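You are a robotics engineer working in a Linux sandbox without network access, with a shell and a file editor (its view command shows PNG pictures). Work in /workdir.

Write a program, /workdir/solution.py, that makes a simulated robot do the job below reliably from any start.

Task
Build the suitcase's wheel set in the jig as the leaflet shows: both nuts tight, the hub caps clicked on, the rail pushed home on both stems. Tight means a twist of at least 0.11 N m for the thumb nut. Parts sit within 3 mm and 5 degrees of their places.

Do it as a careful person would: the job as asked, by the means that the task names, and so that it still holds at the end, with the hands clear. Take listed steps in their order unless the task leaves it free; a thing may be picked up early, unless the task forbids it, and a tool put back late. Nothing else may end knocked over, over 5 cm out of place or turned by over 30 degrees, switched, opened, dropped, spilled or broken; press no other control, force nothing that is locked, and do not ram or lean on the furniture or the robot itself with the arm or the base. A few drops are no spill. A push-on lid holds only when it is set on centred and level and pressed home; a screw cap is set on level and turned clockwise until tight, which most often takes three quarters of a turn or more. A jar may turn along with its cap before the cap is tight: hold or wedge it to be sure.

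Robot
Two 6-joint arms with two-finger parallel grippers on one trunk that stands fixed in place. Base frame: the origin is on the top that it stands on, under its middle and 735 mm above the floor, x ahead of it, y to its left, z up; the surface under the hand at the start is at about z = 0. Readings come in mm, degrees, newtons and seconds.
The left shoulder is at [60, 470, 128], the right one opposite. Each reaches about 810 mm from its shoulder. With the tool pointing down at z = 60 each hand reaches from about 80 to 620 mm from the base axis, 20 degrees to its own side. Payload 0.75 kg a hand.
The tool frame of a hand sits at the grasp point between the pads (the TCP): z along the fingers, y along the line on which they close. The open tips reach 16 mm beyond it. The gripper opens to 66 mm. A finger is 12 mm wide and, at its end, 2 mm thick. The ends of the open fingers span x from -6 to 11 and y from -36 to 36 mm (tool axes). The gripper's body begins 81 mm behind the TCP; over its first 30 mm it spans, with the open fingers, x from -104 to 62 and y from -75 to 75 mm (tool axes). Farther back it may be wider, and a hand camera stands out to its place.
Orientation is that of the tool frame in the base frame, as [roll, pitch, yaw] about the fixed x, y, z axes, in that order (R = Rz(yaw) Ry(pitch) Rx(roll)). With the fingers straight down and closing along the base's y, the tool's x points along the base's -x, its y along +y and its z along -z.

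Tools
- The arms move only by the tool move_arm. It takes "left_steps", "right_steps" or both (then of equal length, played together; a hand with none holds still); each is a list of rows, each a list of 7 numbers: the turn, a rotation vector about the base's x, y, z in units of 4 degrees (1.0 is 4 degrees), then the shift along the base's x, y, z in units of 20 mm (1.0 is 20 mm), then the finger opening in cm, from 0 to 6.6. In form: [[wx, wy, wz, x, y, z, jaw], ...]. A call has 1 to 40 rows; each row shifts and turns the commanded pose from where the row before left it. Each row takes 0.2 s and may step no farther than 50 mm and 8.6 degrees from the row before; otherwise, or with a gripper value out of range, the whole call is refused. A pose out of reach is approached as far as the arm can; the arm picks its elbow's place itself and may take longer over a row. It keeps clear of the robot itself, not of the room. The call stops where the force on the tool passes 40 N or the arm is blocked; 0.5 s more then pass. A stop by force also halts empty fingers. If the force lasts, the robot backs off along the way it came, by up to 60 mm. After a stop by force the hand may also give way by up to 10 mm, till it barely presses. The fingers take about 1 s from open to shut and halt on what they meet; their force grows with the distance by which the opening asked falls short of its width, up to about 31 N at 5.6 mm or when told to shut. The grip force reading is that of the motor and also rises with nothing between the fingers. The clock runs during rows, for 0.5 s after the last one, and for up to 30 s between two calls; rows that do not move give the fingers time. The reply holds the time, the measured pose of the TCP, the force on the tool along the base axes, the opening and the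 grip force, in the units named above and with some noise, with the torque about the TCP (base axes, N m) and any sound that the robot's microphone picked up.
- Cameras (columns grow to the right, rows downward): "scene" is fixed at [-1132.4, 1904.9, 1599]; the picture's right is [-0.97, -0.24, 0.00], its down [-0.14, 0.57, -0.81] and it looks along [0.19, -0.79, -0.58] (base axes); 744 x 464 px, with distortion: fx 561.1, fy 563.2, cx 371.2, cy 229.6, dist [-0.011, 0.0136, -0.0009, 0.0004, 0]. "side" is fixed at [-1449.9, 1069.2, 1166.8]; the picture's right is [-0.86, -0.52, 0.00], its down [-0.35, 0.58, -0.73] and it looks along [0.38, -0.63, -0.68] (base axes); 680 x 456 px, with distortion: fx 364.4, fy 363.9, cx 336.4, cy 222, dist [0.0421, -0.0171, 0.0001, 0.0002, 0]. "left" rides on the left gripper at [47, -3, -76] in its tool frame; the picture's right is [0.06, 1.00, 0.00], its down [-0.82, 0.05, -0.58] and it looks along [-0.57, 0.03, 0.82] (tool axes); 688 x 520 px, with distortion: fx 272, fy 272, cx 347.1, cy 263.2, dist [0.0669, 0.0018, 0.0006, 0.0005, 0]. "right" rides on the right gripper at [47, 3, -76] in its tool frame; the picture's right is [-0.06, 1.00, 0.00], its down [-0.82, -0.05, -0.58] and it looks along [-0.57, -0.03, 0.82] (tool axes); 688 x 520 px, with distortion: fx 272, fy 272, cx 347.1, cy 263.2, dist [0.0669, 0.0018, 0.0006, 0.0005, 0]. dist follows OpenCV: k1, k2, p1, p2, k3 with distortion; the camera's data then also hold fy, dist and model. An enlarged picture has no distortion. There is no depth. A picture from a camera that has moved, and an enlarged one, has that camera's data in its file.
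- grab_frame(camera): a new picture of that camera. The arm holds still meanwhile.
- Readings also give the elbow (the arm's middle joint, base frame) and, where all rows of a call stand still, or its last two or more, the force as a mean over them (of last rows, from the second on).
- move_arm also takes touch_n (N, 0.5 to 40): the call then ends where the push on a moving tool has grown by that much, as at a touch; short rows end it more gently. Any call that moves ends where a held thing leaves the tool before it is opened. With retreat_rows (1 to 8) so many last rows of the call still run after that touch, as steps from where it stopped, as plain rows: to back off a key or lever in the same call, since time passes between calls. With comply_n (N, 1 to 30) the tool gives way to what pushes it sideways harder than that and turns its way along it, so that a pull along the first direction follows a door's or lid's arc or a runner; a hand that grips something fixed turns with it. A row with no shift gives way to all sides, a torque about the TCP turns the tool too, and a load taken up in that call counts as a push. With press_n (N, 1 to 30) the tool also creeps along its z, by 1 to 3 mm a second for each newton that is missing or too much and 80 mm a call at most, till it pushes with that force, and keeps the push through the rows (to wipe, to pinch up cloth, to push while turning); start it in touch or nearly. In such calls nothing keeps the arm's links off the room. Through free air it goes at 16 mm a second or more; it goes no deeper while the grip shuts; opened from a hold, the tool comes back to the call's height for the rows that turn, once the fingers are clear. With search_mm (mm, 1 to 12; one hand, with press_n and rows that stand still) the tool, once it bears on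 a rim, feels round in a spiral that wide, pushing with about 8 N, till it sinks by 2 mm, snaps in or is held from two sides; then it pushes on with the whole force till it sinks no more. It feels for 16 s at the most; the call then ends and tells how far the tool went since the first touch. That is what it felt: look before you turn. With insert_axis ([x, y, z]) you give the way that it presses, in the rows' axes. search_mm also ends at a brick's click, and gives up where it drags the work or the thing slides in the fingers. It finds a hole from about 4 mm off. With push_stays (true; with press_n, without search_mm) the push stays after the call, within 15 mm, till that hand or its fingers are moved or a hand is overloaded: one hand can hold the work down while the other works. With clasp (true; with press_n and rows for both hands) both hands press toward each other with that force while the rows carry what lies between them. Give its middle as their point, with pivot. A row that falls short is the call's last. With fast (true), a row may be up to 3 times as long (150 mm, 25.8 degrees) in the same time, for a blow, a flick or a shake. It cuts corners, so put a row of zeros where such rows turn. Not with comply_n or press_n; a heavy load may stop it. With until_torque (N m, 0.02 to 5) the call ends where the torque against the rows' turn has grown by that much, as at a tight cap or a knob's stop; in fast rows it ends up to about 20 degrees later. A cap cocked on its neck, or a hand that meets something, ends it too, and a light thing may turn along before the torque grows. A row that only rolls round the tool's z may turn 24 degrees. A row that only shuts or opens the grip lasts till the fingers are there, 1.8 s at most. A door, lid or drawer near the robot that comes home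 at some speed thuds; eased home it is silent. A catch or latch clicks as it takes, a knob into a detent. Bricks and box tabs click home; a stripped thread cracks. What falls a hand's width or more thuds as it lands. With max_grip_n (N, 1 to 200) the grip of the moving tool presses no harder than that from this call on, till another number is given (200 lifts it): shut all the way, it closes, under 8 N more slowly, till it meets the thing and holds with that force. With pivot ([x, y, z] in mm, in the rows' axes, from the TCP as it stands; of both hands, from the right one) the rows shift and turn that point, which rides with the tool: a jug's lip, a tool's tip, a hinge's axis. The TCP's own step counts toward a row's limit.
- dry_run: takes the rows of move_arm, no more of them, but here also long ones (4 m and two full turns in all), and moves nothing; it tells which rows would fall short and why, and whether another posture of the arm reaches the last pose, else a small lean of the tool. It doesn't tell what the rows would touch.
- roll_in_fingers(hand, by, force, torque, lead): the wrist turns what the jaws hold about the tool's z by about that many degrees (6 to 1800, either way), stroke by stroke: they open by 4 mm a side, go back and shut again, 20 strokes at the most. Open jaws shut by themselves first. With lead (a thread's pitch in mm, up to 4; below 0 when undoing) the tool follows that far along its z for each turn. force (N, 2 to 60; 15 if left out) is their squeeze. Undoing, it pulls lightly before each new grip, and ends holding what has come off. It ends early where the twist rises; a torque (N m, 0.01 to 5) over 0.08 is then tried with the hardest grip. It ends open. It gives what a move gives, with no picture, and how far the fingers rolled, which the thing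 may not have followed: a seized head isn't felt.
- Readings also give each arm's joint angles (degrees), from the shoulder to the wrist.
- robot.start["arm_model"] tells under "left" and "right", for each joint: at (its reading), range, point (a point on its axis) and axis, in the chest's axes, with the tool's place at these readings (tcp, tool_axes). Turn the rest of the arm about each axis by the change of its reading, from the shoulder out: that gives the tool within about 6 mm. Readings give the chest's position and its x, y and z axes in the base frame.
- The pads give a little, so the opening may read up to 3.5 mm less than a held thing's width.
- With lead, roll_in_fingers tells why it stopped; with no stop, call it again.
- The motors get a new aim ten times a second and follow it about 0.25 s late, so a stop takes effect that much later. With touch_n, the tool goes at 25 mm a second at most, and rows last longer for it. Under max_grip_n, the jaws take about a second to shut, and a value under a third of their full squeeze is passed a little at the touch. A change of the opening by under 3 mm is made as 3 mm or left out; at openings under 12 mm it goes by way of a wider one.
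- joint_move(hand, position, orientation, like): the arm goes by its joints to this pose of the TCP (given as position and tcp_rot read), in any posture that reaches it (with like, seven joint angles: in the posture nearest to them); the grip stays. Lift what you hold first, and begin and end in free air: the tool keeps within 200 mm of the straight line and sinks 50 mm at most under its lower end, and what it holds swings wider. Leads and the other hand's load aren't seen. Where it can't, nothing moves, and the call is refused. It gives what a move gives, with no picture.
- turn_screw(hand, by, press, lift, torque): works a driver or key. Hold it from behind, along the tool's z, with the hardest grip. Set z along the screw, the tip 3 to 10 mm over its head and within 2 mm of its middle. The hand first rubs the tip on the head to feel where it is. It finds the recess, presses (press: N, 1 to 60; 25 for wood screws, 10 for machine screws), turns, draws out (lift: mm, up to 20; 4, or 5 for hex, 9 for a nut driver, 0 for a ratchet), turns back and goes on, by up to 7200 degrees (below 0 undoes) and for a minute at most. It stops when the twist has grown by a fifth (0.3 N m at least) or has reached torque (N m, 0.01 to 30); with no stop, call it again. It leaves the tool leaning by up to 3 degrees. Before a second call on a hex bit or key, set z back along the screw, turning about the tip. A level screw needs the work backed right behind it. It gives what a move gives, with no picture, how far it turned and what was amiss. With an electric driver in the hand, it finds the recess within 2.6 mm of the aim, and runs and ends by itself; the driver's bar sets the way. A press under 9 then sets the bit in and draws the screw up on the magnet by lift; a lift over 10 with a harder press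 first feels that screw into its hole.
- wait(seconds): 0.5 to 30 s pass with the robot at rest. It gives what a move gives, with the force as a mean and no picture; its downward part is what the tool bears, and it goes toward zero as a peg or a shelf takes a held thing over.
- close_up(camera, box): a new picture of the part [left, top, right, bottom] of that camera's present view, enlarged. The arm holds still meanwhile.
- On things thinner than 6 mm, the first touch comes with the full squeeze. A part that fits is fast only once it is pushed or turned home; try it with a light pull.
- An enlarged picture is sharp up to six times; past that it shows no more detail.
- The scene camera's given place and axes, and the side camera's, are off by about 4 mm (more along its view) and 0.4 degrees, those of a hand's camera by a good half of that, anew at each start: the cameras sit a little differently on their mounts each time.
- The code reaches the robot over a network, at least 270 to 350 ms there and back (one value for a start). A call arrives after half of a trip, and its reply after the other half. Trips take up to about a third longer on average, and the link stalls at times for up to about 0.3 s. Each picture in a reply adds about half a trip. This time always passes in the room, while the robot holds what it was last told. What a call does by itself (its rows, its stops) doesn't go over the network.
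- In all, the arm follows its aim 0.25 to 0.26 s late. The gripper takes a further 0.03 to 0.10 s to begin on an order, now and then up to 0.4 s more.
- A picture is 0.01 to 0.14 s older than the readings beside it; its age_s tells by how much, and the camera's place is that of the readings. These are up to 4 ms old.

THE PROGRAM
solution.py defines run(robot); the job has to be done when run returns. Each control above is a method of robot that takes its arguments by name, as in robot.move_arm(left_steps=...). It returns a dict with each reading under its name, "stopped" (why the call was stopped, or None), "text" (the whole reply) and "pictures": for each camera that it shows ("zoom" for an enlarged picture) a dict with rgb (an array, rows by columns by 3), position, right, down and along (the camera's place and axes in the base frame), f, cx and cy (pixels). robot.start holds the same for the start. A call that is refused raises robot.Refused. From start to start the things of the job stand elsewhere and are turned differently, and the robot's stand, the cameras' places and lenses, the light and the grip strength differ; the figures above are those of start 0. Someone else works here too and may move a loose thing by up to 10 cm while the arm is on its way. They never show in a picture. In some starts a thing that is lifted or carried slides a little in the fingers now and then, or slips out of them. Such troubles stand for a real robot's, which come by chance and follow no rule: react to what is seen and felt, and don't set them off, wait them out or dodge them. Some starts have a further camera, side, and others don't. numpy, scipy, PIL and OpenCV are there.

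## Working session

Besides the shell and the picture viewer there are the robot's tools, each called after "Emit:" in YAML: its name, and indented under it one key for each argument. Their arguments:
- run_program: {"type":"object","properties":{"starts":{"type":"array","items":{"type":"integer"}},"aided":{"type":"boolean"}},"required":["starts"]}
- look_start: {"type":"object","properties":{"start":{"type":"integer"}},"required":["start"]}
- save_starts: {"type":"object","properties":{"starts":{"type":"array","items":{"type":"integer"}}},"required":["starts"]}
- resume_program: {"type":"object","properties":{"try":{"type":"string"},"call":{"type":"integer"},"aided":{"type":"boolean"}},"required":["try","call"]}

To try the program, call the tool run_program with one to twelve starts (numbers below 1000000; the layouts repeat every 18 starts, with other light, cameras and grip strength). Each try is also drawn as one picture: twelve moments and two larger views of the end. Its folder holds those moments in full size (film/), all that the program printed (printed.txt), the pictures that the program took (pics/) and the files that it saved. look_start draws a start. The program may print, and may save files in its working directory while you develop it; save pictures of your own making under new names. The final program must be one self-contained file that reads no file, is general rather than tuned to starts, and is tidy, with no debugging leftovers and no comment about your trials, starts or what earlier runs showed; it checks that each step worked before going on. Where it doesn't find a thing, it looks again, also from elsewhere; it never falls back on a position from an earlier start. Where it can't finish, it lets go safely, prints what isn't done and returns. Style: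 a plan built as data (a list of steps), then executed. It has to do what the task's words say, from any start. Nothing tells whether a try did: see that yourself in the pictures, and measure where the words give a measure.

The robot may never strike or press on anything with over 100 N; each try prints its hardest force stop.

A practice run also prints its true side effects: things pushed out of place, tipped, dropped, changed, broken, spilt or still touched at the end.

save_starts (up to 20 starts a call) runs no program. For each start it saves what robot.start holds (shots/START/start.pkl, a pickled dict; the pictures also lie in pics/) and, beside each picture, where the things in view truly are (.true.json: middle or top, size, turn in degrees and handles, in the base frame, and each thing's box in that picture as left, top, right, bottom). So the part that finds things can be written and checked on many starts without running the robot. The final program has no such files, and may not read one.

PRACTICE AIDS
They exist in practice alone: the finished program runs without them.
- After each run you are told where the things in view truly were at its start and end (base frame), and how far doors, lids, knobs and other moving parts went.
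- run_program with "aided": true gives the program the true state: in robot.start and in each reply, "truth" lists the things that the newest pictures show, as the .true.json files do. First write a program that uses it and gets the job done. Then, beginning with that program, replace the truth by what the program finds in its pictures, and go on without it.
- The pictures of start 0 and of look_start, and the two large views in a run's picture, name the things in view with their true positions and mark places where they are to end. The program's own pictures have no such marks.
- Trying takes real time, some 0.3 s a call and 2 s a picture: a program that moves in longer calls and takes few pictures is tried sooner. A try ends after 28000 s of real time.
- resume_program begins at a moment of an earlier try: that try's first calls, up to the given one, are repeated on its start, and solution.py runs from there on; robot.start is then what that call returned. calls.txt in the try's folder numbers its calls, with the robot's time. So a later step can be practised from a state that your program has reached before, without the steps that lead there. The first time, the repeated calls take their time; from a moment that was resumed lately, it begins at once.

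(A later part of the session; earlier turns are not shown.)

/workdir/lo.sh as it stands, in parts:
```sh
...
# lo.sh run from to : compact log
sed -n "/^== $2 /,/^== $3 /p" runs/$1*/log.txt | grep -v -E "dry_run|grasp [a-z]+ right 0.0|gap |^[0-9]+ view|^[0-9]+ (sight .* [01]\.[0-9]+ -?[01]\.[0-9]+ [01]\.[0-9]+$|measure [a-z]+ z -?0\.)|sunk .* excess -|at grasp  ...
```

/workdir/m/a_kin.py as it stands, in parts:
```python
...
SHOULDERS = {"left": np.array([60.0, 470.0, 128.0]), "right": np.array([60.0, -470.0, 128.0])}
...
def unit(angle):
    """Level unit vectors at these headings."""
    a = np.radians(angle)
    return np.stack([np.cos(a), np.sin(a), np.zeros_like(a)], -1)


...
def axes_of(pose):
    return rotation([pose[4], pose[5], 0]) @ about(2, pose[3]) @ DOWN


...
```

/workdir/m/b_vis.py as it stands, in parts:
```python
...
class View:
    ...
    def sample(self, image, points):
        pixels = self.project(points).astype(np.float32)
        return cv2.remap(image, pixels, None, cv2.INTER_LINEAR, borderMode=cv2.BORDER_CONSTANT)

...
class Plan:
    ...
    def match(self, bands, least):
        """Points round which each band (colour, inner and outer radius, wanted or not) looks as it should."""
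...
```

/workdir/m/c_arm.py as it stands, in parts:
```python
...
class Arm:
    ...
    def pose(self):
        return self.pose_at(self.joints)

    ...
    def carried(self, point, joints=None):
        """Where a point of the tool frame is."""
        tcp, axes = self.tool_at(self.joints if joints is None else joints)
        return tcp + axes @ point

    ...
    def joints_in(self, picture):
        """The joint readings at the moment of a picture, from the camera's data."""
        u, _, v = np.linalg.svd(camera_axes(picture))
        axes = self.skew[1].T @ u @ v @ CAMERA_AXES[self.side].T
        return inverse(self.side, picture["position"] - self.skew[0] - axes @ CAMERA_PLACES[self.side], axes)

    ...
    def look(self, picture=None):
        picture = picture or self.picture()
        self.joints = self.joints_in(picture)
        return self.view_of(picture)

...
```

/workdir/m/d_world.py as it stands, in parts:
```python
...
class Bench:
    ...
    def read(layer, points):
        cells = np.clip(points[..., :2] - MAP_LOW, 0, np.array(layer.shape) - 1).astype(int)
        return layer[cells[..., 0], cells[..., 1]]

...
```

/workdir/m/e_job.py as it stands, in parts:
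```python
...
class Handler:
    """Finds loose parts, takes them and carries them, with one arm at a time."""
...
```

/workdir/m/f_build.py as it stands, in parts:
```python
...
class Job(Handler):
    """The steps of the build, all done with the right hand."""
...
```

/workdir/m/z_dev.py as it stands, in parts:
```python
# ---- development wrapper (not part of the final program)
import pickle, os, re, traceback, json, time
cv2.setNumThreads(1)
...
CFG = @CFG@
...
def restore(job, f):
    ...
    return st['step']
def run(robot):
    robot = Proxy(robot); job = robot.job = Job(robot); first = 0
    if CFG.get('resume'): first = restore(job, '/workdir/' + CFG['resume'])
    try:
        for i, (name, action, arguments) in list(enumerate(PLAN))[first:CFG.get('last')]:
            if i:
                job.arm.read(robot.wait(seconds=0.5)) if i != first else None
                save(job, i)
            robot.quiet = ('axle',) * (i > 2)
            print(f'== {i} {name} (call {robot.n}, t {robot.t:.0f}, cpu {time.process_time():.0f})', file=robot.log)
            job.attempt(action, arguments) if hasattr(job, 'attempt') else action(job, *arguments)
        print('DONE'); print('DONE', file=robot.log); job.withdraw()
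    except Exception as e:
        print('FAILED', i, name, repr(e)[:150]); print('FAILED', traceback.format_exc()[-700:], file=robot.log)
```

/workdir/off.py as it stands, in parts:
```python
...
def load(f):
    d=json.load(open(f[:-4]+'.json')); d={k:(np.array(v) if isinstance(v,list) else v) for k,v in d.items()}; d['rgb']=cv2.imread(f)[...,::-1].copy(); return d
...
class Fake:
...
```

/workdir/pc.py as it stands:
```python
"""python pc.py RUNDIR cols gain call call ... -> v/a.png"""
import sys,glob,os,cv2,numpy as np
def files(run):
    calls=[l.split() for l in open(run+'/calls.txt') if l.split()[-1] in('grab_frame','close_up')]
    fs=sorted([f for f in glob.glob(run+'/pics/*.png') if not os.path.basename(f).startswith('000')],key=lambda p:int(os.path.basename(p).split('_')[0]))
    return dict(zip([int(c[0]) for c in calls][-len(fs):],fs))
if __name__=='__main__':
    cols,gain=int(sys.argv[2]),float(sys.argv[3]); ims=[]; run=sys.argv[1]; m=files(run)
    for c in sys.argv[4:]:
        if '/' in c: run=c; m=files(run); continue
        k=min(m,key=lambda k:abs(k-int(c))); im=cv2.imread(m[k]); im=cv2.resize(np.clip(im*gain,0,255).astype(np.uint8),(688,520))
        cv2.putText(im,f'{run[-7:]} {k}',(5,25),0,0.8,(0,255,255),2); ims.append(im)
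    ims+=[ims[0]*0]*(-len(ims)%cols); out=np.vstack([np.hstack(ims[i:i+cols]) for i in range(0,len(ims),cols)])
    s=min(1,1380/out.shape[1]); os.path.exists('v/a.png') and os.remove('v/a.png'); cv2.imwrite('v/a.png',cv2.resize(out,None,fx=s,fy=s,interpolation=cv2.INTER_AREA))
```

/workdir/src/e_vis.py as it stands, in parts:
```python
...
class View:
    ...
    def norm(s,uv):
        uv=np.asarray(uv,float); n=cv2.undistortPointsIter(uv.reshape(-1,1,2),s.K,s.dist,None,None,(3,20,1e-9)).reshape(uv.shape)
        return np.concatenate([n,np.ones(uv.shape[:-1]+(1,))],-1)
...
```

View /workdir/v/a.png

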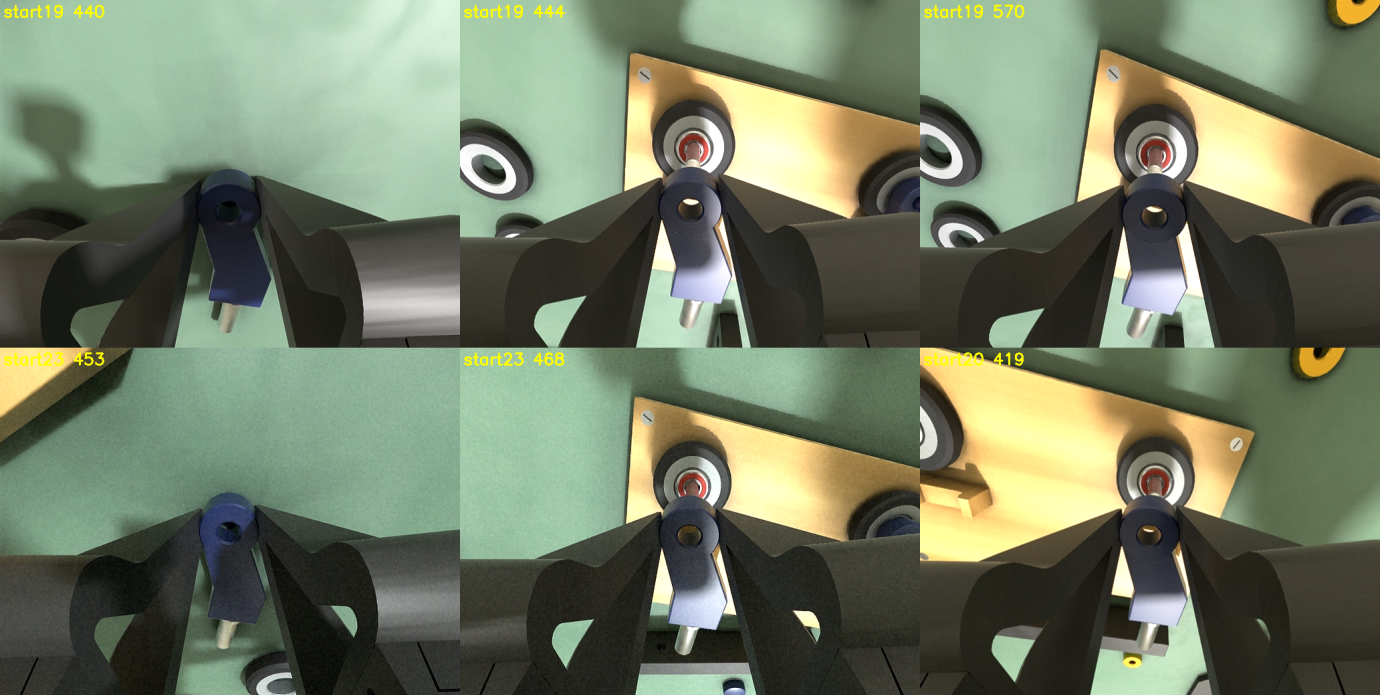

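```bash
cd /workdir; cat > ctx.py <<'E'
import sys,gzip
sys.argv=sys.argv
exec(open('/workdir/off.py').read().split("if __name__")[0])
from pc import files
exec(open('/workdir/m/z_dev.py').read().replace('@CFG@','{}').split('def run(robot)')[0].split('import pickle',1)[1].join(['import pickle','']))
Handler.note=lambda s,*w: None
class Ctx:
    def __init__(s,run,step=1):
        s.run=run; r=Fake(run); s.job=Job(r); restore(s.job,f'{run}/state{step}.pkl.gz'); s.files=files(run); s.log=open(run+'/log.txt').read().split('\n')
    def view(s,call,side='right'):
        s.arm=s.job.arms[side]; return s.arm.look(load(s.files[call]))
E
cat > t1.py <<'E'
from ctx import *
def rings(view, radii, guess, span):
    best=np.array(guess,float)
    image=np.log(cv2.GaussianBlur(view.rgb,(0,0),max(0.12*view.f/np.linalg.norm(best-view.place),0.7))+12)
    ways=unit(np.arange(0,360,7.5))
    for pitch,n in ((0.4,int(span/0.4)),(0.1,4)):
        grid=best+pitch*np.moveaxis(np.mgrid[-n:n+1,-n:n+1,:1],0,-1).reshape(-1,1,3)
        score=0
        for r in radii:
            step=np.linalg.norm(view.sample(image,grid+(r+0.35)*ways)-view.sample(image,grid+(r-0.35)*ways),axis=-1)
            score=score+np.tanh(step/0.15).mean(1)/len(radii)
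        best=grid[score.argmax(),0]
    return best,score.max(),
if __name__=='__main__':
  for s in (19,20,22,23,24,26,27):
    c=Ctx(f'runs/033_start{s}')
    for i,l in enumerate(c.log):
        m=re.match(r'(\d+) measure leg z (\S+) (.*)',l)
        if m and (float(m[2])>60 or abs(float(m[2]))<1) and 'truth' in c.log[i-1]:
            k=int(m[1]); side='right'
            p=load(c.files[k])
            if abs(c.job.arms['right'].joints_in(p)[0])>95 or np.linalg.norm(p['position'][:2]-SHOULDERS['right'][:2])>600: continue
            v=c.view(k); pose=c.arm.pose; g=np.array([*c.arm.carried(np.array([0,0,14.]))[:2],float(m[2])+13])
            out=''
            for radii in ((4.0,),(4.3,),(4.6,),(4.3,11.7)):
                b,sc=rings(v,radii,g,5); out+=f' | {((b-pose[:3])@axes_of(pose))[:2]} {sc:.2f}'
            print(s,k,m[2],out,m[3][:18])
E
python t1.py
```

```text
19 356 0.00  | [ 1.89 -0.19] 0.92 | [ 2.01 -0.27] 0.95 | [1.92 0.12] 0.95 | [ 2.04 -0.36] 0.89 ([ 0.19 -1.43 0. ]
19 360 93.67  | [ 1.81 -0.28] 0.97 | [1.93 0.06] 0.99 | [2.1  0.21] 0.99 | [1.47 0.25] 0.87 ([-0.06 0.01 0. ] 
19 387 94.20  | [2.77 0.7 ] 0.99 | [3.09 0.68] 0.98 | [2.26 0.66] 0.95 | [3.28 0.73] 0.75 ([0.52 0.09 0. ] 0
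19 440 -0.00  | [ 0.61 -0.2 ] 0.93 | [ 0.71 -0.18] 0.95 | [0.64 0.11] 0.91 | [ 0.61 -0.2 ] 0.86 ([-0.01 -1.32 0. ]
19 444 93.93  | [ 0.64 -0.19] 0.94 | [0.63 0.23] 0.99 | [0.87 0.09] 0.99 | [0.68 0.03] 0.88 ([-2.5 -0.86 0. ] 
19 452 93.67  | [-0.05  0.  ] 0.96 | [0.43 0.13] 0.98 | [-0.78  0.01] 0.98 | [0.53 0.16] 0.89 ([-0.06 0.2 0. ] 0
19 464 93.05  | [-0.16  0.01] 0.96 | [0.22 0.12] 0.99 | [ 0.47 -0.02] 0.99 | [0.22 0.12] 0.89 ([ 0.06 -0.01 0. ]
19 472 95.48  | [ 0.15 -0.39] 0.95 | [0.3  0.17] 0.99 | [0.45 0.01] 0.99 | [-0.1  -0.25] 0.90 ([ 0.22 -0.14 0. ]
19 482 94.64  | [-0.26  0.02] 0.97 | [0.25 0.06] 0.99 | [0.47 0.02] 0.99 | [ 0.04 -0.31] 0.88 ([0.24 0.09 0. ] 0
19 493 93.35  | [-1.29 -0.64] 0.95 | [0.27 0.1 ] 0.99 | [ 0.51 -0.04] 0.99 | [-0.04 -0.3 ] 0.90 ([-0.16 -0.01 0. ]
19 523 0.00  | [ 1.64 -0.06] 0.93 | [1.68 0.35] 0.95 | [ 1.89 -0.57] 0.96 | [1.74 0.22] 0.87 ([-0.38 -1.42 0. ]
19 566 0.00  | [-1.53  0.38] 0.89 | [-1.68 -0.31] 0.93 | [-0.75  0.03] 0.92 | [0.06 0.18] 0.83 ([0.22 1.32 0. ] -
19 570 95.40  | [-0.26 -0.4 ] 0.94 | [-0.13  0.08] 0.99 | [0.1  0.06] 0.99 | [-0.03  0.12] 0.90 ([-0.05 0.03 0. ] 
20 415 -0.00  | [1.63 0.02] 0.93 | [1.8  0.16] 0.94 | [ 1.66 -0.49] 0.97 | [1.26 0.23] 0.83 ([ 0.17 -1. 0. ] -
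20 419 93.42  | [ 1.18 -1.25] 0.94 | [1.75 0.38] 0.99 | [1.91 0.53] 0.99 | [1.72 0.47] 0.87 ([-0.01 -0.09 0. ]
20 446 93.72  | [0.99 0.74] 0.98 | [1.31 0.72] 0.98 | [1.4  0.74] 0.94 | [1.5  0.77] 0.81 ([0.53 0.14 0. ] -
20 497 -0.00  | [-0.53 -0.05] 0.96 | [-0.56  0.04] 0.95 | [-0.57 -0.49] 0.93 | [-0.82  0.16] 0.92 ([-0.41 0.13 0. ] 
20 501 93.70  | [-0.74  0.52] 0.94 | [-0.47  0.28] 0.99 | [-0.06  0.28] 0.98 | [-0.88  0.28] 0.92 ([-0.4 -0.56 0. ] 
22 343 -0.00  | [2.48 1.38] 0.95 | [2.09 0.91] 0.96 | [2.13 0.78] 0.96 | [2.33 1.12] 0.90 ([-0.79 1.37 0. ] 
22 360 -0.00  | [-0.11 -0.36] 0.91 | [-0.11 -0.36] 0.94 | [-0.02 -0.01] 0.91 | [-0.24 -0.3 ] 0.92 ([-0.25 0.58 0. ] 
22 364 93.80  | [-0.16  0.1 ] 0.89 | [-0.16  0.1 ] 0.98 | [-0.04  0.03] 0.97 | [-0.45  0.02] 0.92 ([-0.13 0.2 0. ] -
22 419 0.00  | [ 1.85 -0.33] 0.95 | [ 2.16 -0.33] 0.96 | [2.   0.14] 0.93 | [ 1.94 -0.3 ] 0.91 ([-0.24 0.27 0. ] 
22 423 93.64  | [2.03 0.24] 0.93 | [1.96 0.12] 0.98 | [2.25 0.2 ] 0.97 | [1.77 0.06] 0.88 ([-0.47 -0.31 0. ]
23 348 -0.00  | [-0.56  0.03] 0.95 | [-0.56  0.03] 0.99 | [-0.2  0.1] 0.98 | [-0.42  0.03] 0.90 ([-0.95 -0.85 0. ]
23 352 92.65  | [ 0.   -0.21] 0.96 | [-0.01  0.21] 0.99 | [0.31 0.19] 0.98 | [-0.08  0.08] 0.90 ([1.2 0.58 0. ] 0.
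23 361 94.64  | [0.09 0.46] 0.96 | [0.17 0.18] 1.00 | [0.49 0.16] 0.99 | [0.02 0.34] 0.89 ([2.09 1.28 0. ] 0
23 370 95.52  | [0.43 0.02] 0.96 | [0.6  0.17] 0.99 | [0.76 0.32] 0.99 | [0.31 0.09] 0.90 ([2.91 0.9 0. ] -0
23 397 94.81  | [0.37 0.21] 0.98 | [0.66 0.29] 0.99 | [0.88 0.24] 0.97 | [0.81 0.12] 0.86 ([-0.52 0.14 0. ] 
23 432 0.00  | [-2.49  0.08] 0.99 | [-2.39  0.17] 1.00 | [-2.26  0.46] 1.00 | [-2.65  0.5 ] 0.91 ([1.29 1. 0. ] 0.3
23 453 0.00  | [0.29 0.02] 0.94 | [0.42 0.08] 0.96 | [ 0.68 -0.34] 0.97 | [0.51 0.04] 0.88 ([ 0.21 -1.07 0. ]
23 457 93.20  | [ 0.73 -0.31] 0.95 | [ 0.87 -0.06] 0.99 | [ 1.28 -0.04] 0.98 | [0.88 0.26] 0.89 ([1.91 0.91 0. ] 0
23 468 96.33  | [0.81 0.32] 0.94 | [1.06 0.19] 0.99 | [1.32 0.37] 0.99 | [0.87 0.13] 0.90 ([2.57 1.01 0. ] 0
23 476 93.35  | [0.91 0.29] 0.96 | [1.07 0.12] 0.99 | [1.48 0.14] 0.99 | [1.19 0.06] 0.91 ([2.13 1.34 0. ] 0
23 484 92.96  | [ 1.13 -0.31] 0.96 | [1.23 0.03] 0.99 | [1.55 0.02] 0.99 | [1.18 0.22] 0.90 ([2.19 0.98 0. ] -
23 496 92.87  | [1.38 0.47] 0.96 | [1.46 0.18] 0.99 | [1.82 0.39] 0.99 | [ 1.32 -0.07] 0.89 ([2.82 1.28 0. ] 0
23 503 91.73  | [ 1.69 -0.06] 0.97 | [1.58 0.32] 0.99 | [2.02 0.24] 0.99 | [ 1.69 -0.06] 0.90 ([2.33 1.03 0. ] -
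23 529 -0.00  | [-0.63 -0.05] 0.95 | [-0.33  0.16] 0.95 | [-0.26 -0.19] 0.94 | [-0.43  0.19] 0.89 ([ 0.05 -0.75 0. ]
23 532 93.30  | [-0.19 -0.2 ] 0.94 | [-0.3   0.18] 0.99 | [-0.04  0.36] 0.98 | [-0.66 -0.02] 0.89 ([1.05 1.13 0. ] 0
23 540 91.04  | [-1.92  0.36] 0.93 | [-0.19  0.11] 0.98 | [0.14 0.41] 0.98 | [-0.16  0.01] 0.92 ([2.66 1.2 0. ] 0.
23 547 91.07  | [-1.54 -0.44] 0.94 | [0.05 0.2 ] 0.99 | [0.44 0.3 ] 0.98 | [0.08 0.1 ] 0.90 ([3.03 1.11 0. ] -
23 557 93.19  | [0.38 0.17] 0.95 | [0.45 0.29] 0.99 | [0.76 0.27] 0.98 | [0.18 0.11] 0.89 ([2.74 1.06 0. ] -
23 565 93.55  | [0.5  0.28] 0.95 | [0.7  0.33] 0.98 | [1.04 0.21] 0.97 | [ 0.49 -0.04] 0.90 ([2.95 1.16 0. ] -
23 573 90.68  | [ 0.97 -0.21] 0.97 | [0.81 0.37] 0.98 | [1.23 0.37] 0.99 | [0.74 0.24] 0.90 ([2.13 0.74 0. ] 0
23 598 0.00  | [ 0.26 -0.07] 0.94 | [0.36 0.22] 0.96 | [ 0.79 -0.36] 0.96 | [0.39 0.31] 0.89 ([-0.09 -1.18 0. ]
23 601 93.30  | [ 0.78 -0.16] 0.95 | [ 0.75 -0.06] 0.99 | [0.99 0.21] 0.98 | [0.89 0.18] 0.89 ([0.94 0.89 0. ] 0
23 610 91.44  | [0.87 0.31] 0.96 | [0.95 0.02] 0.99 | [1.21 0.2 ] 0.99 | [1.02 0.15] 0.90 ([2.49 0.98 0. ] 0
23 638 89.92  | [1.72 0.18] 0.99 | [2.01 0.26] 0.99 | [2.13 0.19] 0.97 | [2.27 0.43] 0.88 ([-2.53 -0.6 0. ] 
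23 646 94.63  | [1.89 0.2 ] 0.98 | [2.2  0.19] 0.99 | [2.3  0.21] 0.96 | [2.52 0.17] 0.86 ([-0.5 0.47 0. ] -
24 376 0.02  | [1.84 0.37] 0.93 | [1.74 0.11] 0.91 | [ 1.93 -0.58] 0.92 | [2.02 0.22] 0.86 ([ 0.17 -1.58 0. ]
24 380 93.85  | [1.85 0.36] 0.97 | [1.8  0.14] 0.99 | [2.1  0.22] 0.99 | [2.02 0.09] 0.89 ([ 0.01 -0.27 0. ]
24 405 95.71  | [3.06 0.31] 0.98 | [3.28 0.27] 0.98 | [3.24 0.05] 0.94 | [3.38 0.29] 0.82 ([ 0.21 -0.05 0. ]
24 455 0.00  | [ 0.72 -0.38] 0.95 | [ 0.69 -0.06] 0.96 | [0.83 0.11] 0.93 | [ 0.95 -0.16] 0.90 ([ 0.6 -0.96 0. ] 
24 459 92.18  | [0.36 0.14] 0.94 | [0.74 0.25] 0.98 | [0.99 0.11] 0.97 | [0.86 0.18] 0.88 ([-0.22 -0.41 0. ]
24 467 93.09  | [-0.46 -0.82] 0.95 | [0.82 0.17] 0.98 | [0.92 0.19] 0.98 | [0.92 0.19] 0.87 ([-0.49 0.05 0. ] 
24 497 92.84  | [-0.15  0.29] 0.97 | [0.09 0.15] 0.98 | [ 0.01 -0.29] 0.95 | [-0.    0.12] 0.88 ([-0.33 -0.82 0. ]
26 348 -0.01  | [0.02 0.59] 1.00 | [-0.06  0.39] 1.00 | [-1.41  0.36] 0.98 | [-0.19  0.26] 0.83 ([-0.25 -0.36 0. ]
26 362 -0.00  | [ 0.49 -0.12] 0.94 | [1.1  0.07] 0.96 | [ 1.31 -0.22] 0.95 | [0.69 0.12] 0.91 ([-0.27 0.56 0. ] 
26 366 93.58  | [1.35 0.34] 0.90 | [1.37 0.24] 0.97 | [1.39 0.14] 0.95 | [0.96 0.24] 0.91 ([-0.3 -0.11 0. ] 
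26 412 0.00  | [0.34 0.24] 0.93 | [ 0.66 -0.06] 0.94 | [0.47 0.18] 0.90 | [ 0.54 -0.  ] 0.88 ([ 0.29 -1.33 0. ]
26 416 93.05  | [ 0.3 -0.3] 0.95 | [0.39 0.13] 0.98 | [0.56 0.28] 0.98 | [0.49 0.16] 0.88 ([-2.2 -0.56 0. ] 
26 449 92.29  | [2.14 0.67] 0.97 | [2.45 0.64] 0.98 | [2.45 0.64] 0.94 | [2.67 0.58] 0.82 ([-1.9 -0.8 0. ] -
26 458 94.87  | [2.18 0.58] 0.98 | [2.36 0.72] 0.98 | [2.4  0.53] 0.93 | [2.57 0.67] 0.82 ([-0.16 0.16 0. ] 
26 469 92.37  | [2.12 0.71] 0.98 | [2.34 0.66] 0.97 | [1.6  0.29] 0.93 | [2.56 0.61] 0.79 ([ 0.1 -0.13 0. ] 
27 348 -0.00  | [-0.95  0.34] 0.93 | [-0.66  0.13] 0.91 | [-0.89 -0.38] 0.88 | [-1.01  0.21] 0.89 ([-0.22 -0.05 0. ]
27 352 93.16  | [-1.19  0.55] 0.90 | [-0.83  0.32] 0.97 | [-0.61  0.27] 0.97 | [-1.02  0.28] 0.89 ([-0.05 -0.36 0. ]
27 402 0.00  | [1.6  0.02] 0.94 | [ 1.6  -0.52] 0.94 | [ 1.66 -0.39] 0.95 | [ 1.73 -0.03] 0.83 ([ 0.42 -1.27 0. ]
27 406 93.45  | [0.62 1.55] 0.94 | [1.84 0.42] 0.98 | [2.06 0.37] 0.97 | [1.87 0.32] 0.85 ([-1.02 -0. 0. ] -
27 433 91.37  | [3.04 0.53] 0.97 | [3.36 0.51] 0.98 | [3.36 0.51] 0.95 | [3.46 0.54] 0.80 ([-1.81 -1.36 0. ]
27 444 96.26  | [2.92 0.45] 0.96 | [3.01 0.48] 0.96 | [2.38 0.11] 0.92 | [3.11 0.5 ] 0.79 ([0.88 0.11 0. ] 0
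27 454 93.64  | [2.81 0.58] 0.96 | [3.12 0.56] 0.96 | [3.08 0.34] 0.92 | [3.32 0.61] 0.80 ([-0.12 -0.52 0. ]
```

```bash
cd /workdir; L(){ sed -n "/^== $2 /,/^== $3 /p" runs/033_start$1/log.txt | grep -v "^    truth$" | cut -c1-${5:-170} | head -$4; }; echo 21; L 21 3 4 200 | grep -v dry_run | sed -n '1,32p'; echo 28; L 28 3 4 200 | grep -v dry_run | tail -22 | head -14; echo 19; L 19 11 12 200 | grep -v dry_run | tail -22 | head -12; echo 25;  L 25 2 3 5 260; python pc.py runs/033_start21 3 1.4 165 191 runs/033_start28 195 197 runs/033_start19 770 772; grep -c . runs/033_start28/calls.txt
```

```text
21
== 3 lower bearing 1 (call 158, t 308, cpu 46)
159 grasp wheel right 0.00 [83.59 0. 0. ]
159 grasp bearing right 0.00 [67.61 0. 0. ]
163 sight bearing [ 182.44 -171.95 0. ] 0.36 0.01 1.00
168 at grasp [ 0.82 0.68 -0.63 0.6 0.23 -0.59]
169 gap 20.80 [ 0.48 0.9 -0.83 0.72 0.3 -0.39]
    truth bearing[187,-170,7]z[0.0,13.0]t0
170 measure bearing z 0.00 ([-0.45 -0.16 0. ] -0.00 -0.10 1.00 21.38)
171 grasp wheel right 0.00 [83.59 0. 0. ]
175 sight wheel [120.88 70.58 0. ] 2.49 0.29 1.00
    truth bearing[123,71,39]z[32.0,45.0]t0 wheel[122,72,6]z[0.0,12.0]t0
178 measure bearing z 32.02 ([ 0.29 -0.21 0. ] -0.00 -0.13 1.00 17.80)
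183 engaged [ 0.12 0.53 -0.33]
184 dipped [ 0.2 -0.01 -1.61]
185 stirred [ 0.25 0.6 -3.61]
187 sunk 6.00 excess -0.05 off [ 0.29 0.53 -0.01 0.3 -0.23] [-1. -6. 13.]
    truth bearing[104,72,13]z[6.0,19.0]t0 wheel[104,72,6]z[0.0,12.0]t0
191 measure wheel z 0.00 ([ 0.83 -0.22 0. ] 0.00 0.07 0.35 1.17)
191 SETBACK the bearing is not in the wheel
195 grasp wheel right 0.00 [83.49 0. 0. ]
196 grasp bearing right 0.00 [83.56 0. 0. ]
198 sight bearing [102.23 73.09 0. ] 18.97 0.33 1.00
199 grasp bearing right 4.11 [-4.45 0. 0. ]
202 sight bearing [104.71 70.9 0. ] 3.31 0.33 1.00
209 at grasp [0.25 1.37 5.21 0.03 0.91 0.17]
209 SETBACK the fingers did not get down round the bearing
213 grasp wheel right 0.00 [83.49 0. 0. ]
214 grasp bearing right 4.92 [-4.73 0. 0. ]
216 sight bearing [104.34 67.51 0. ] 3.41 0.32 1.00
224 at grasp [ 0.05 1.46 5.12 0.21 0.79 -0.45]
224 SETBACK the fingers did not get down round the bearing
228 grasp wheel right 0.00 [83.49 0. 0. ]
28
164 grasp wheel right 0.00 [90.96 0. 0. ]
168 sight wheel [ 54.8 -179.51 0. ] 0.37 0.29 1.00
    truth wheel[51,-179,6]z[0.0,12.0]t0 bearing[49,-179,39]z[32.0,46.0]t0
171 measure bearing z 32.07 ([-0.06 0.03 0. ] -0.00 -0.04 1.00 14.16)
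173 engaged [ 1.61 -0.21 0.14]
174 dipped [ 1.66 -1.75 -3.67]
176 sunk 6.00 excess 0.85 off [ 1.28 0.14 -0.09 0.11 -0.46] [-0. -4. 19.]
    truth wheel[45,-179,6]z[0.0,12.0]t0 bearing[45,-179,14]z[7.0,20.0]t0
180 measure wheel z 0.00 ([-0.77 0.01 0. ] 0.00 -0.36 0.27 1.94)
FAILED Traceback (most recent call last):
  File "solution.py", line 1601, in run
    job.attempt(action, arguments) if hasattr(job, 'attempt') else action(job, *arguments)
    ~~~~~~~~~~~^^^^^^^^^^^^^^^^^^^
  File "solution.py", line 1221, in attempt
19
740 stirred [-0.01 0.42 -1.74]
    truth bearing[248,13,37]z[30.0,43.0]t0 wheel[247,13,27]z[20.0,33.0]t1
744 measure bearing z 29.90 ([0.07 0.24 0. ] 0.00 -0.10 1.00 25.21)
746 engaged [ 0.34 -0.34 -0.82]
747 dipped [ 0.25 -0.44 -1.92]
748 stirred [ 0.65 -0.63 -2.88]
750 sunk 6.00 excess 2.73 off [ 0.5 -0.26 0.08 0.01 -0.11] [ -5. -10. 17.]
    truth bearing[254,10,15]z[9.0,22.0]t1 wheel[254,10,6]z[0.0,12.0]t0
754 measure wheel z 0.00 ([1.09 0.83 0. ] -0.00 0.06 0.27 1.16)
FAILED Traceback (most recent call last):
  File "solution.py", line 1601, in run
    job.attempt(action, arguments) if hasattr(job, 'attempt') else action(job, *arguments)
25
== 2 axle 2 in its pocket (call 141, t 285, cpu 46)
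  #142 dry_run: every row is in reach
142 grasp axle right 0.00 [69.14 0. 0. ]
156 sight axle [ 193.47 -495.58 0. ] 228.86 0.45 1.00
  #157 dry_run: right hand would fall short: row 4, 5 (row 4: the arm would meet the robot's body; short by 7.0 mm and 0.0 degrees; no clear posture reaches the last pose from here)
291
```

```bash
cd /workdir; sed -n '/^== 2 /,$p' runs/033_start25/log.txt | grep -E "dry_run|grasp" | head -40 | sed 's/dry_run: right hand would fall short://; s/the arm would meet the robot.s body/BODY/; s/no clear posture reaches the last pose from here/NCP/' | cut -c1-150 | awk 'NR<16 || NR>26'; echo; sed -n '/^== 17 /,$p' runs/033_start27/log.txt | grep -E "dry_run|grasp|sight" | head -8 | cut -c1-250; echo; sed -n '/^== 17 /,$p' runs/033_start24/log.txt | grep -E "dry_run|grasp|sight" | head -5| cut -c1-250; grep -h jig runs/033_start24/log.txt | grep -o "(cap [^)]*)"; echo; sed -n '/^== 15 /,$p' runs/033_start23/log.txt | grep -v "truth\|measure" | cut -c1-140 | head -44
```

```text
  #142 dry_run: every row is in reach
142 grasp axle right 0.00 [69.14 0. 0. ]
  #157  row 4, 5 (row 4: BODY; short by 7.0 mm and 0.0 degrees; NCP)
  #158  row 4, 5 (row 4: BODY; short by 10.0 mm and 0.0 degrees; NCP)
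  #159  row 4, 5 (row 4: BODY; short by 10.0 mm and 0.0 degrees; NCP)
  #160  row 3, 4 (row 3: BODY; short by 11.0 mm and 0.0 degrees; NCP)
  #161  row 3, 4 (row 3: BODY; short by 11.0 mm and 0.0 degrees; NCP)
  #162  row 3, 4 (row 3: BODY; short by 11.0 mm and 0.0 degrees; NCP)
  #163  row 3, 4 (row 3: BODY; short by 11.0 mm and 0.0 degrees; NCP)
  #164  row 4, 5 (row 4: BODY; short by 7.0 mm and 0.0 degrees; NCP)
  #165  row 3, 4 (row 3: BODY; short by 11.0 mm and 0.0 degrees; NCP)
  #166  row 5, 6 (row 5: BODY; short by 9.0 mm and 0.0 degrees; NCP)
  #167  row 4 (row 4: BODY; short by 59.0 mm and 0.0 degrees; NCP; it does with the tool turned by [-10.0, 28.0, -1.0] degrees about the base axes)
  #168  row 4, 5 (row 4: BODY; short by 6.0 mm and 0.0 degrees; NCP)
  #169  row 4, 5 (row 4: BODY; short by 6.0 mm and 0.0 degrees; NCP)
  #181  row 4, 5 (row 4: BODY; short by 9.0 mm and 0.0 degrees; NCP)
  #182  row 4, 5 (row 4: BODY; short by 16.0 mm and 0.0 degrees; NCP)
  #183  row 4, 5 (row 4: BODY; short by 9.0 mm and 0.0 degrees; NCP)
  #184  row 4, 5 (row 4: BODY; short by 6.0 mm and 0.0 degrees; NCP)
  #185  row 4, 5 (row 4: BODY; short by 9.0 mm and 0.0 degrees; NCP)
  #186  row 3, 4 (row 3: BODY; short by 10.0 mm and 0.0 degrees; NCP)
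  #187  row 4, 5 (row 4: BODY; short by 13.0 mm and 0.0 degrees; NCP)
  #188  row 4, 5 (row 4: BODY; short by 7.0 mm and 0.0 degrees; NCP)
  #189  row 4, 5 (row 4: BODY; short by 7.0 mm and 0.0 degrees; NCP)
  #190  row 4, 5 (row 4: BODY; short by 11.0 mm and 0.0 degrees; NCP)
  #191  row 5, 6 (row 5: BODY; short by 4.0 mm and 0.0 degrees; NCP)
  #192  row 4, 5 (row 4: BODY; short by 10.0 mm and 0.0 degrees; NCP)
  #193  row 4, 5 (row 4: BODY; short by 8.0 mm and 0.0 degrees; NCP)
  #194  row 4, 5 (row 4: BODY; short by 11.0 mm and 0.0 degrees; NCP)

  #865 dry_run: right hand would fall short: row 2, 3, 4, 5, 6 (row 2: joint 6 at its end (1 is at the shoulder); short by 11.0 mm and 4.0 degrees; no clear posture reaches the last pose from here; it does with the tool turned by [-6.0, 14.0, 0.0] de
  #866 dry_run: right hand would fall short: row 2, 3, 4, 5, 6 (row 2: joint 6 at its end (1 is at the shoulder); short by 17.0 mm and 7.0 degrees; another posture of the arm reaches the last pose)
  #867 dry_run: right hand would fall short: row 6 (row 6: the arm would meet the robot's body; short by 10.0 mm and 0.0 degrees; no clear posture reaches the last pose from here; it does with the tool turned by [-10.0, 11.0, 0.0] degrees about the b
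  #868 dry_run: right hand would fall short: row 6 (row 6: the arm would meet the robot's body; short by 26.0 mm and 0.0 degrees; no clear posture reaches the last pose from here; it does with the tool turned by [-2.0, 15.0, -1.0] degrees about the b
  #869 dry_run: right hand would fall short: row 5, 6 (row 5: the arm would meet the robot's body; short by 7.0 mm and 0.0 degrees; no clear posture reaches the last pose from here)
  #870 dry_run: right hand would fall short: row 2, 3, 4 (row 2: joint 6 at its end (1 is at the shoulder); short by 130.0 mm and 16.0 degrees; no clear posture reaches the last pose from here)
  #871 dry_run: right hand would fall short: row 2, 3, 4, 5, 6 (row 2: joint 6 at its end (1 is at the shoulder); short by 4.0 mm and 2.0 degrees; no clear posture reaches the last pose from here; it does with the tool turned by [8.0, 13.0, -1.0] deg
  #872 dry_run: right hand would fall short: row 3, 4, 5, 6 (row 3: joint 6 at its end (1 is at the shoulder); short by 133.0 mm and 49.0 degrees; no clear posture reaches the last pose from here)

  #1007 dry_run: right hand would fall short: row 6 (row 6: the arm would meet the robot's body; short by 60.0 mm and 1.0 degrees; no clear posture reaches the last pose from here; it does with the tool turned by [-26.0, 15.0, 1.0] degrees about the 
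  #1008 dry_run: right hand would fall short: row 5, 6 (row 5: the arm would meet the robot's body; short by 3.0 mm and 0.0 degrees; no clear posture reaches the last pose from here)
  #1009 dry_run: right hand would fall short: row 2, 3, 4, 5, 6 (row 2: joint 6 at its end (1 is at the shoulder); short by 87.0 mm and 44.0 degrees; no clear posture reaches the last pose from here; it does with the tool turned by [-14.0, -6.0, 1.0]
  #1010 dry_run: right hand would fall short: row 2, 3, 4, 5, 6 (row 2: joint 6 at its end (1 is at the shoulder); short by 86.0 mm and 41.0 degrees; no clear posture reaches the last pose from here; it does with the tool turned by [-15.0, 3.0, 1.0] 
  #1011 dry_run: right hand would fall short: row 5, 6 (row 5: the arm would meet the robot's body; short by 3.0 mm and 0.0 degrees; no clear posture reaches the last pose from here)
(cap 113.00 -360.00)
(cap 218.00 -215.00)

== 15 thumb nut 1 (call 885, t 1466, cpu 53)
  #886 dry_run: every row is in reach
886 grasp nut right 0.00 [-1.27 0. 0. ]
890 sight nut [ 228.1 -473.54 0. ] 0.31 -0.14 1.00
893 at grasp [ 0.02 -0.87 -0.01 0.18 -0.04 -0.24]
894 gap 24.20 [-1.18 -0.79 -1.23 -0.12 -0.02 -0.04]
900 engaged [-0.39 0.23 0.57]
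901 dipped [-0.29 0.34 0.57]
910 engaged [0.83 0.42 1.35]
911 dipped [0.94 0.4 1.25]
924 engaged [0.03 0.09 1.46]
925 dipped [-0.04 -0.6 -1.17]
936 engaged [0.43 0.15 4.67]
937 dipped [0.29 0.56 4.46]
945 engaged [0.76 0.04 5.27]
946 dipped [0.78 0.16 5.48]
958 engaged [ 0.18 -0.4 5.99]
959 dipped [ 0.17 -0.3 5.89]
961 SETBACK the nut does not go in
962 set down (300.00 -356.00 0.00) -3.39 [ 299.33 -356.63 12.77 25.41 0.02 -0.04]
967 set down (300.00 -356.00 0.00) -3.82 [ 299.33 -356.63 12.77 25.41 0.02 -0.04]
972 set down (300.00 -356.00 0.00) -3.84 [ 299.33 -356.63 12.77 25.41 0.02 -0.04]
977 set down (300.00 -356.00 0.00) -3.84 [ 299.33 -356.63 12.77 25.41 0.02 -0.04]
986 grasp nut right 0.00 [25.45 0. 0. ]
  TILTED 988 axle[363,-319,31]z[-5.0,67.0]t33 bearing[367,-314,39]z[26.0,53.0]t32 wheel[358,-326,17]z[-1.0,36.0]t30 washer[370,-310,46]z[33.
988 sight nut [ 301.78 -354.75 0. ] 1.57 -0.16 1.00
991 at grasp [ 0.27 -0.55 -0.58 -0.34 0.04 0. ]
992 gap 23.80 [ 0.07 -0.65 -0.78 -0.34 0.04 0. ]
1002 engaged [ 0.24 -0.31 1.49]
1003 dipped [-0.77 -0.67 -4.57]
1004 sunk 70.00 excess -2.17 off [-1.22 0.5 0.01 -0.03 0.46] [2. 3. 2.]
1083 sight nut [ 373.26 -230.68 18. ] 9.21 0.02 0.67
1083 SETBACK the nut is not on its thread
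1085 grasp nut right 8.10 [-62.62 0. 0. ]
FAILED ^^^^^^^^^^^^^^^^^^
  File "solution.py", line 1221, in attempt
    return action(self, *arguments)
  File "solution.py", line 1398, in screw_nut
    self.fetch(nut)
    ~~~~~~~~~~^^^^^
  File "solution.py", line 1176, in fetch
    self.bring_in(thing)
    ~~~~~~~~~~~~~^^^^^^^
  File "solution.py", line 1166, in bring_in
```

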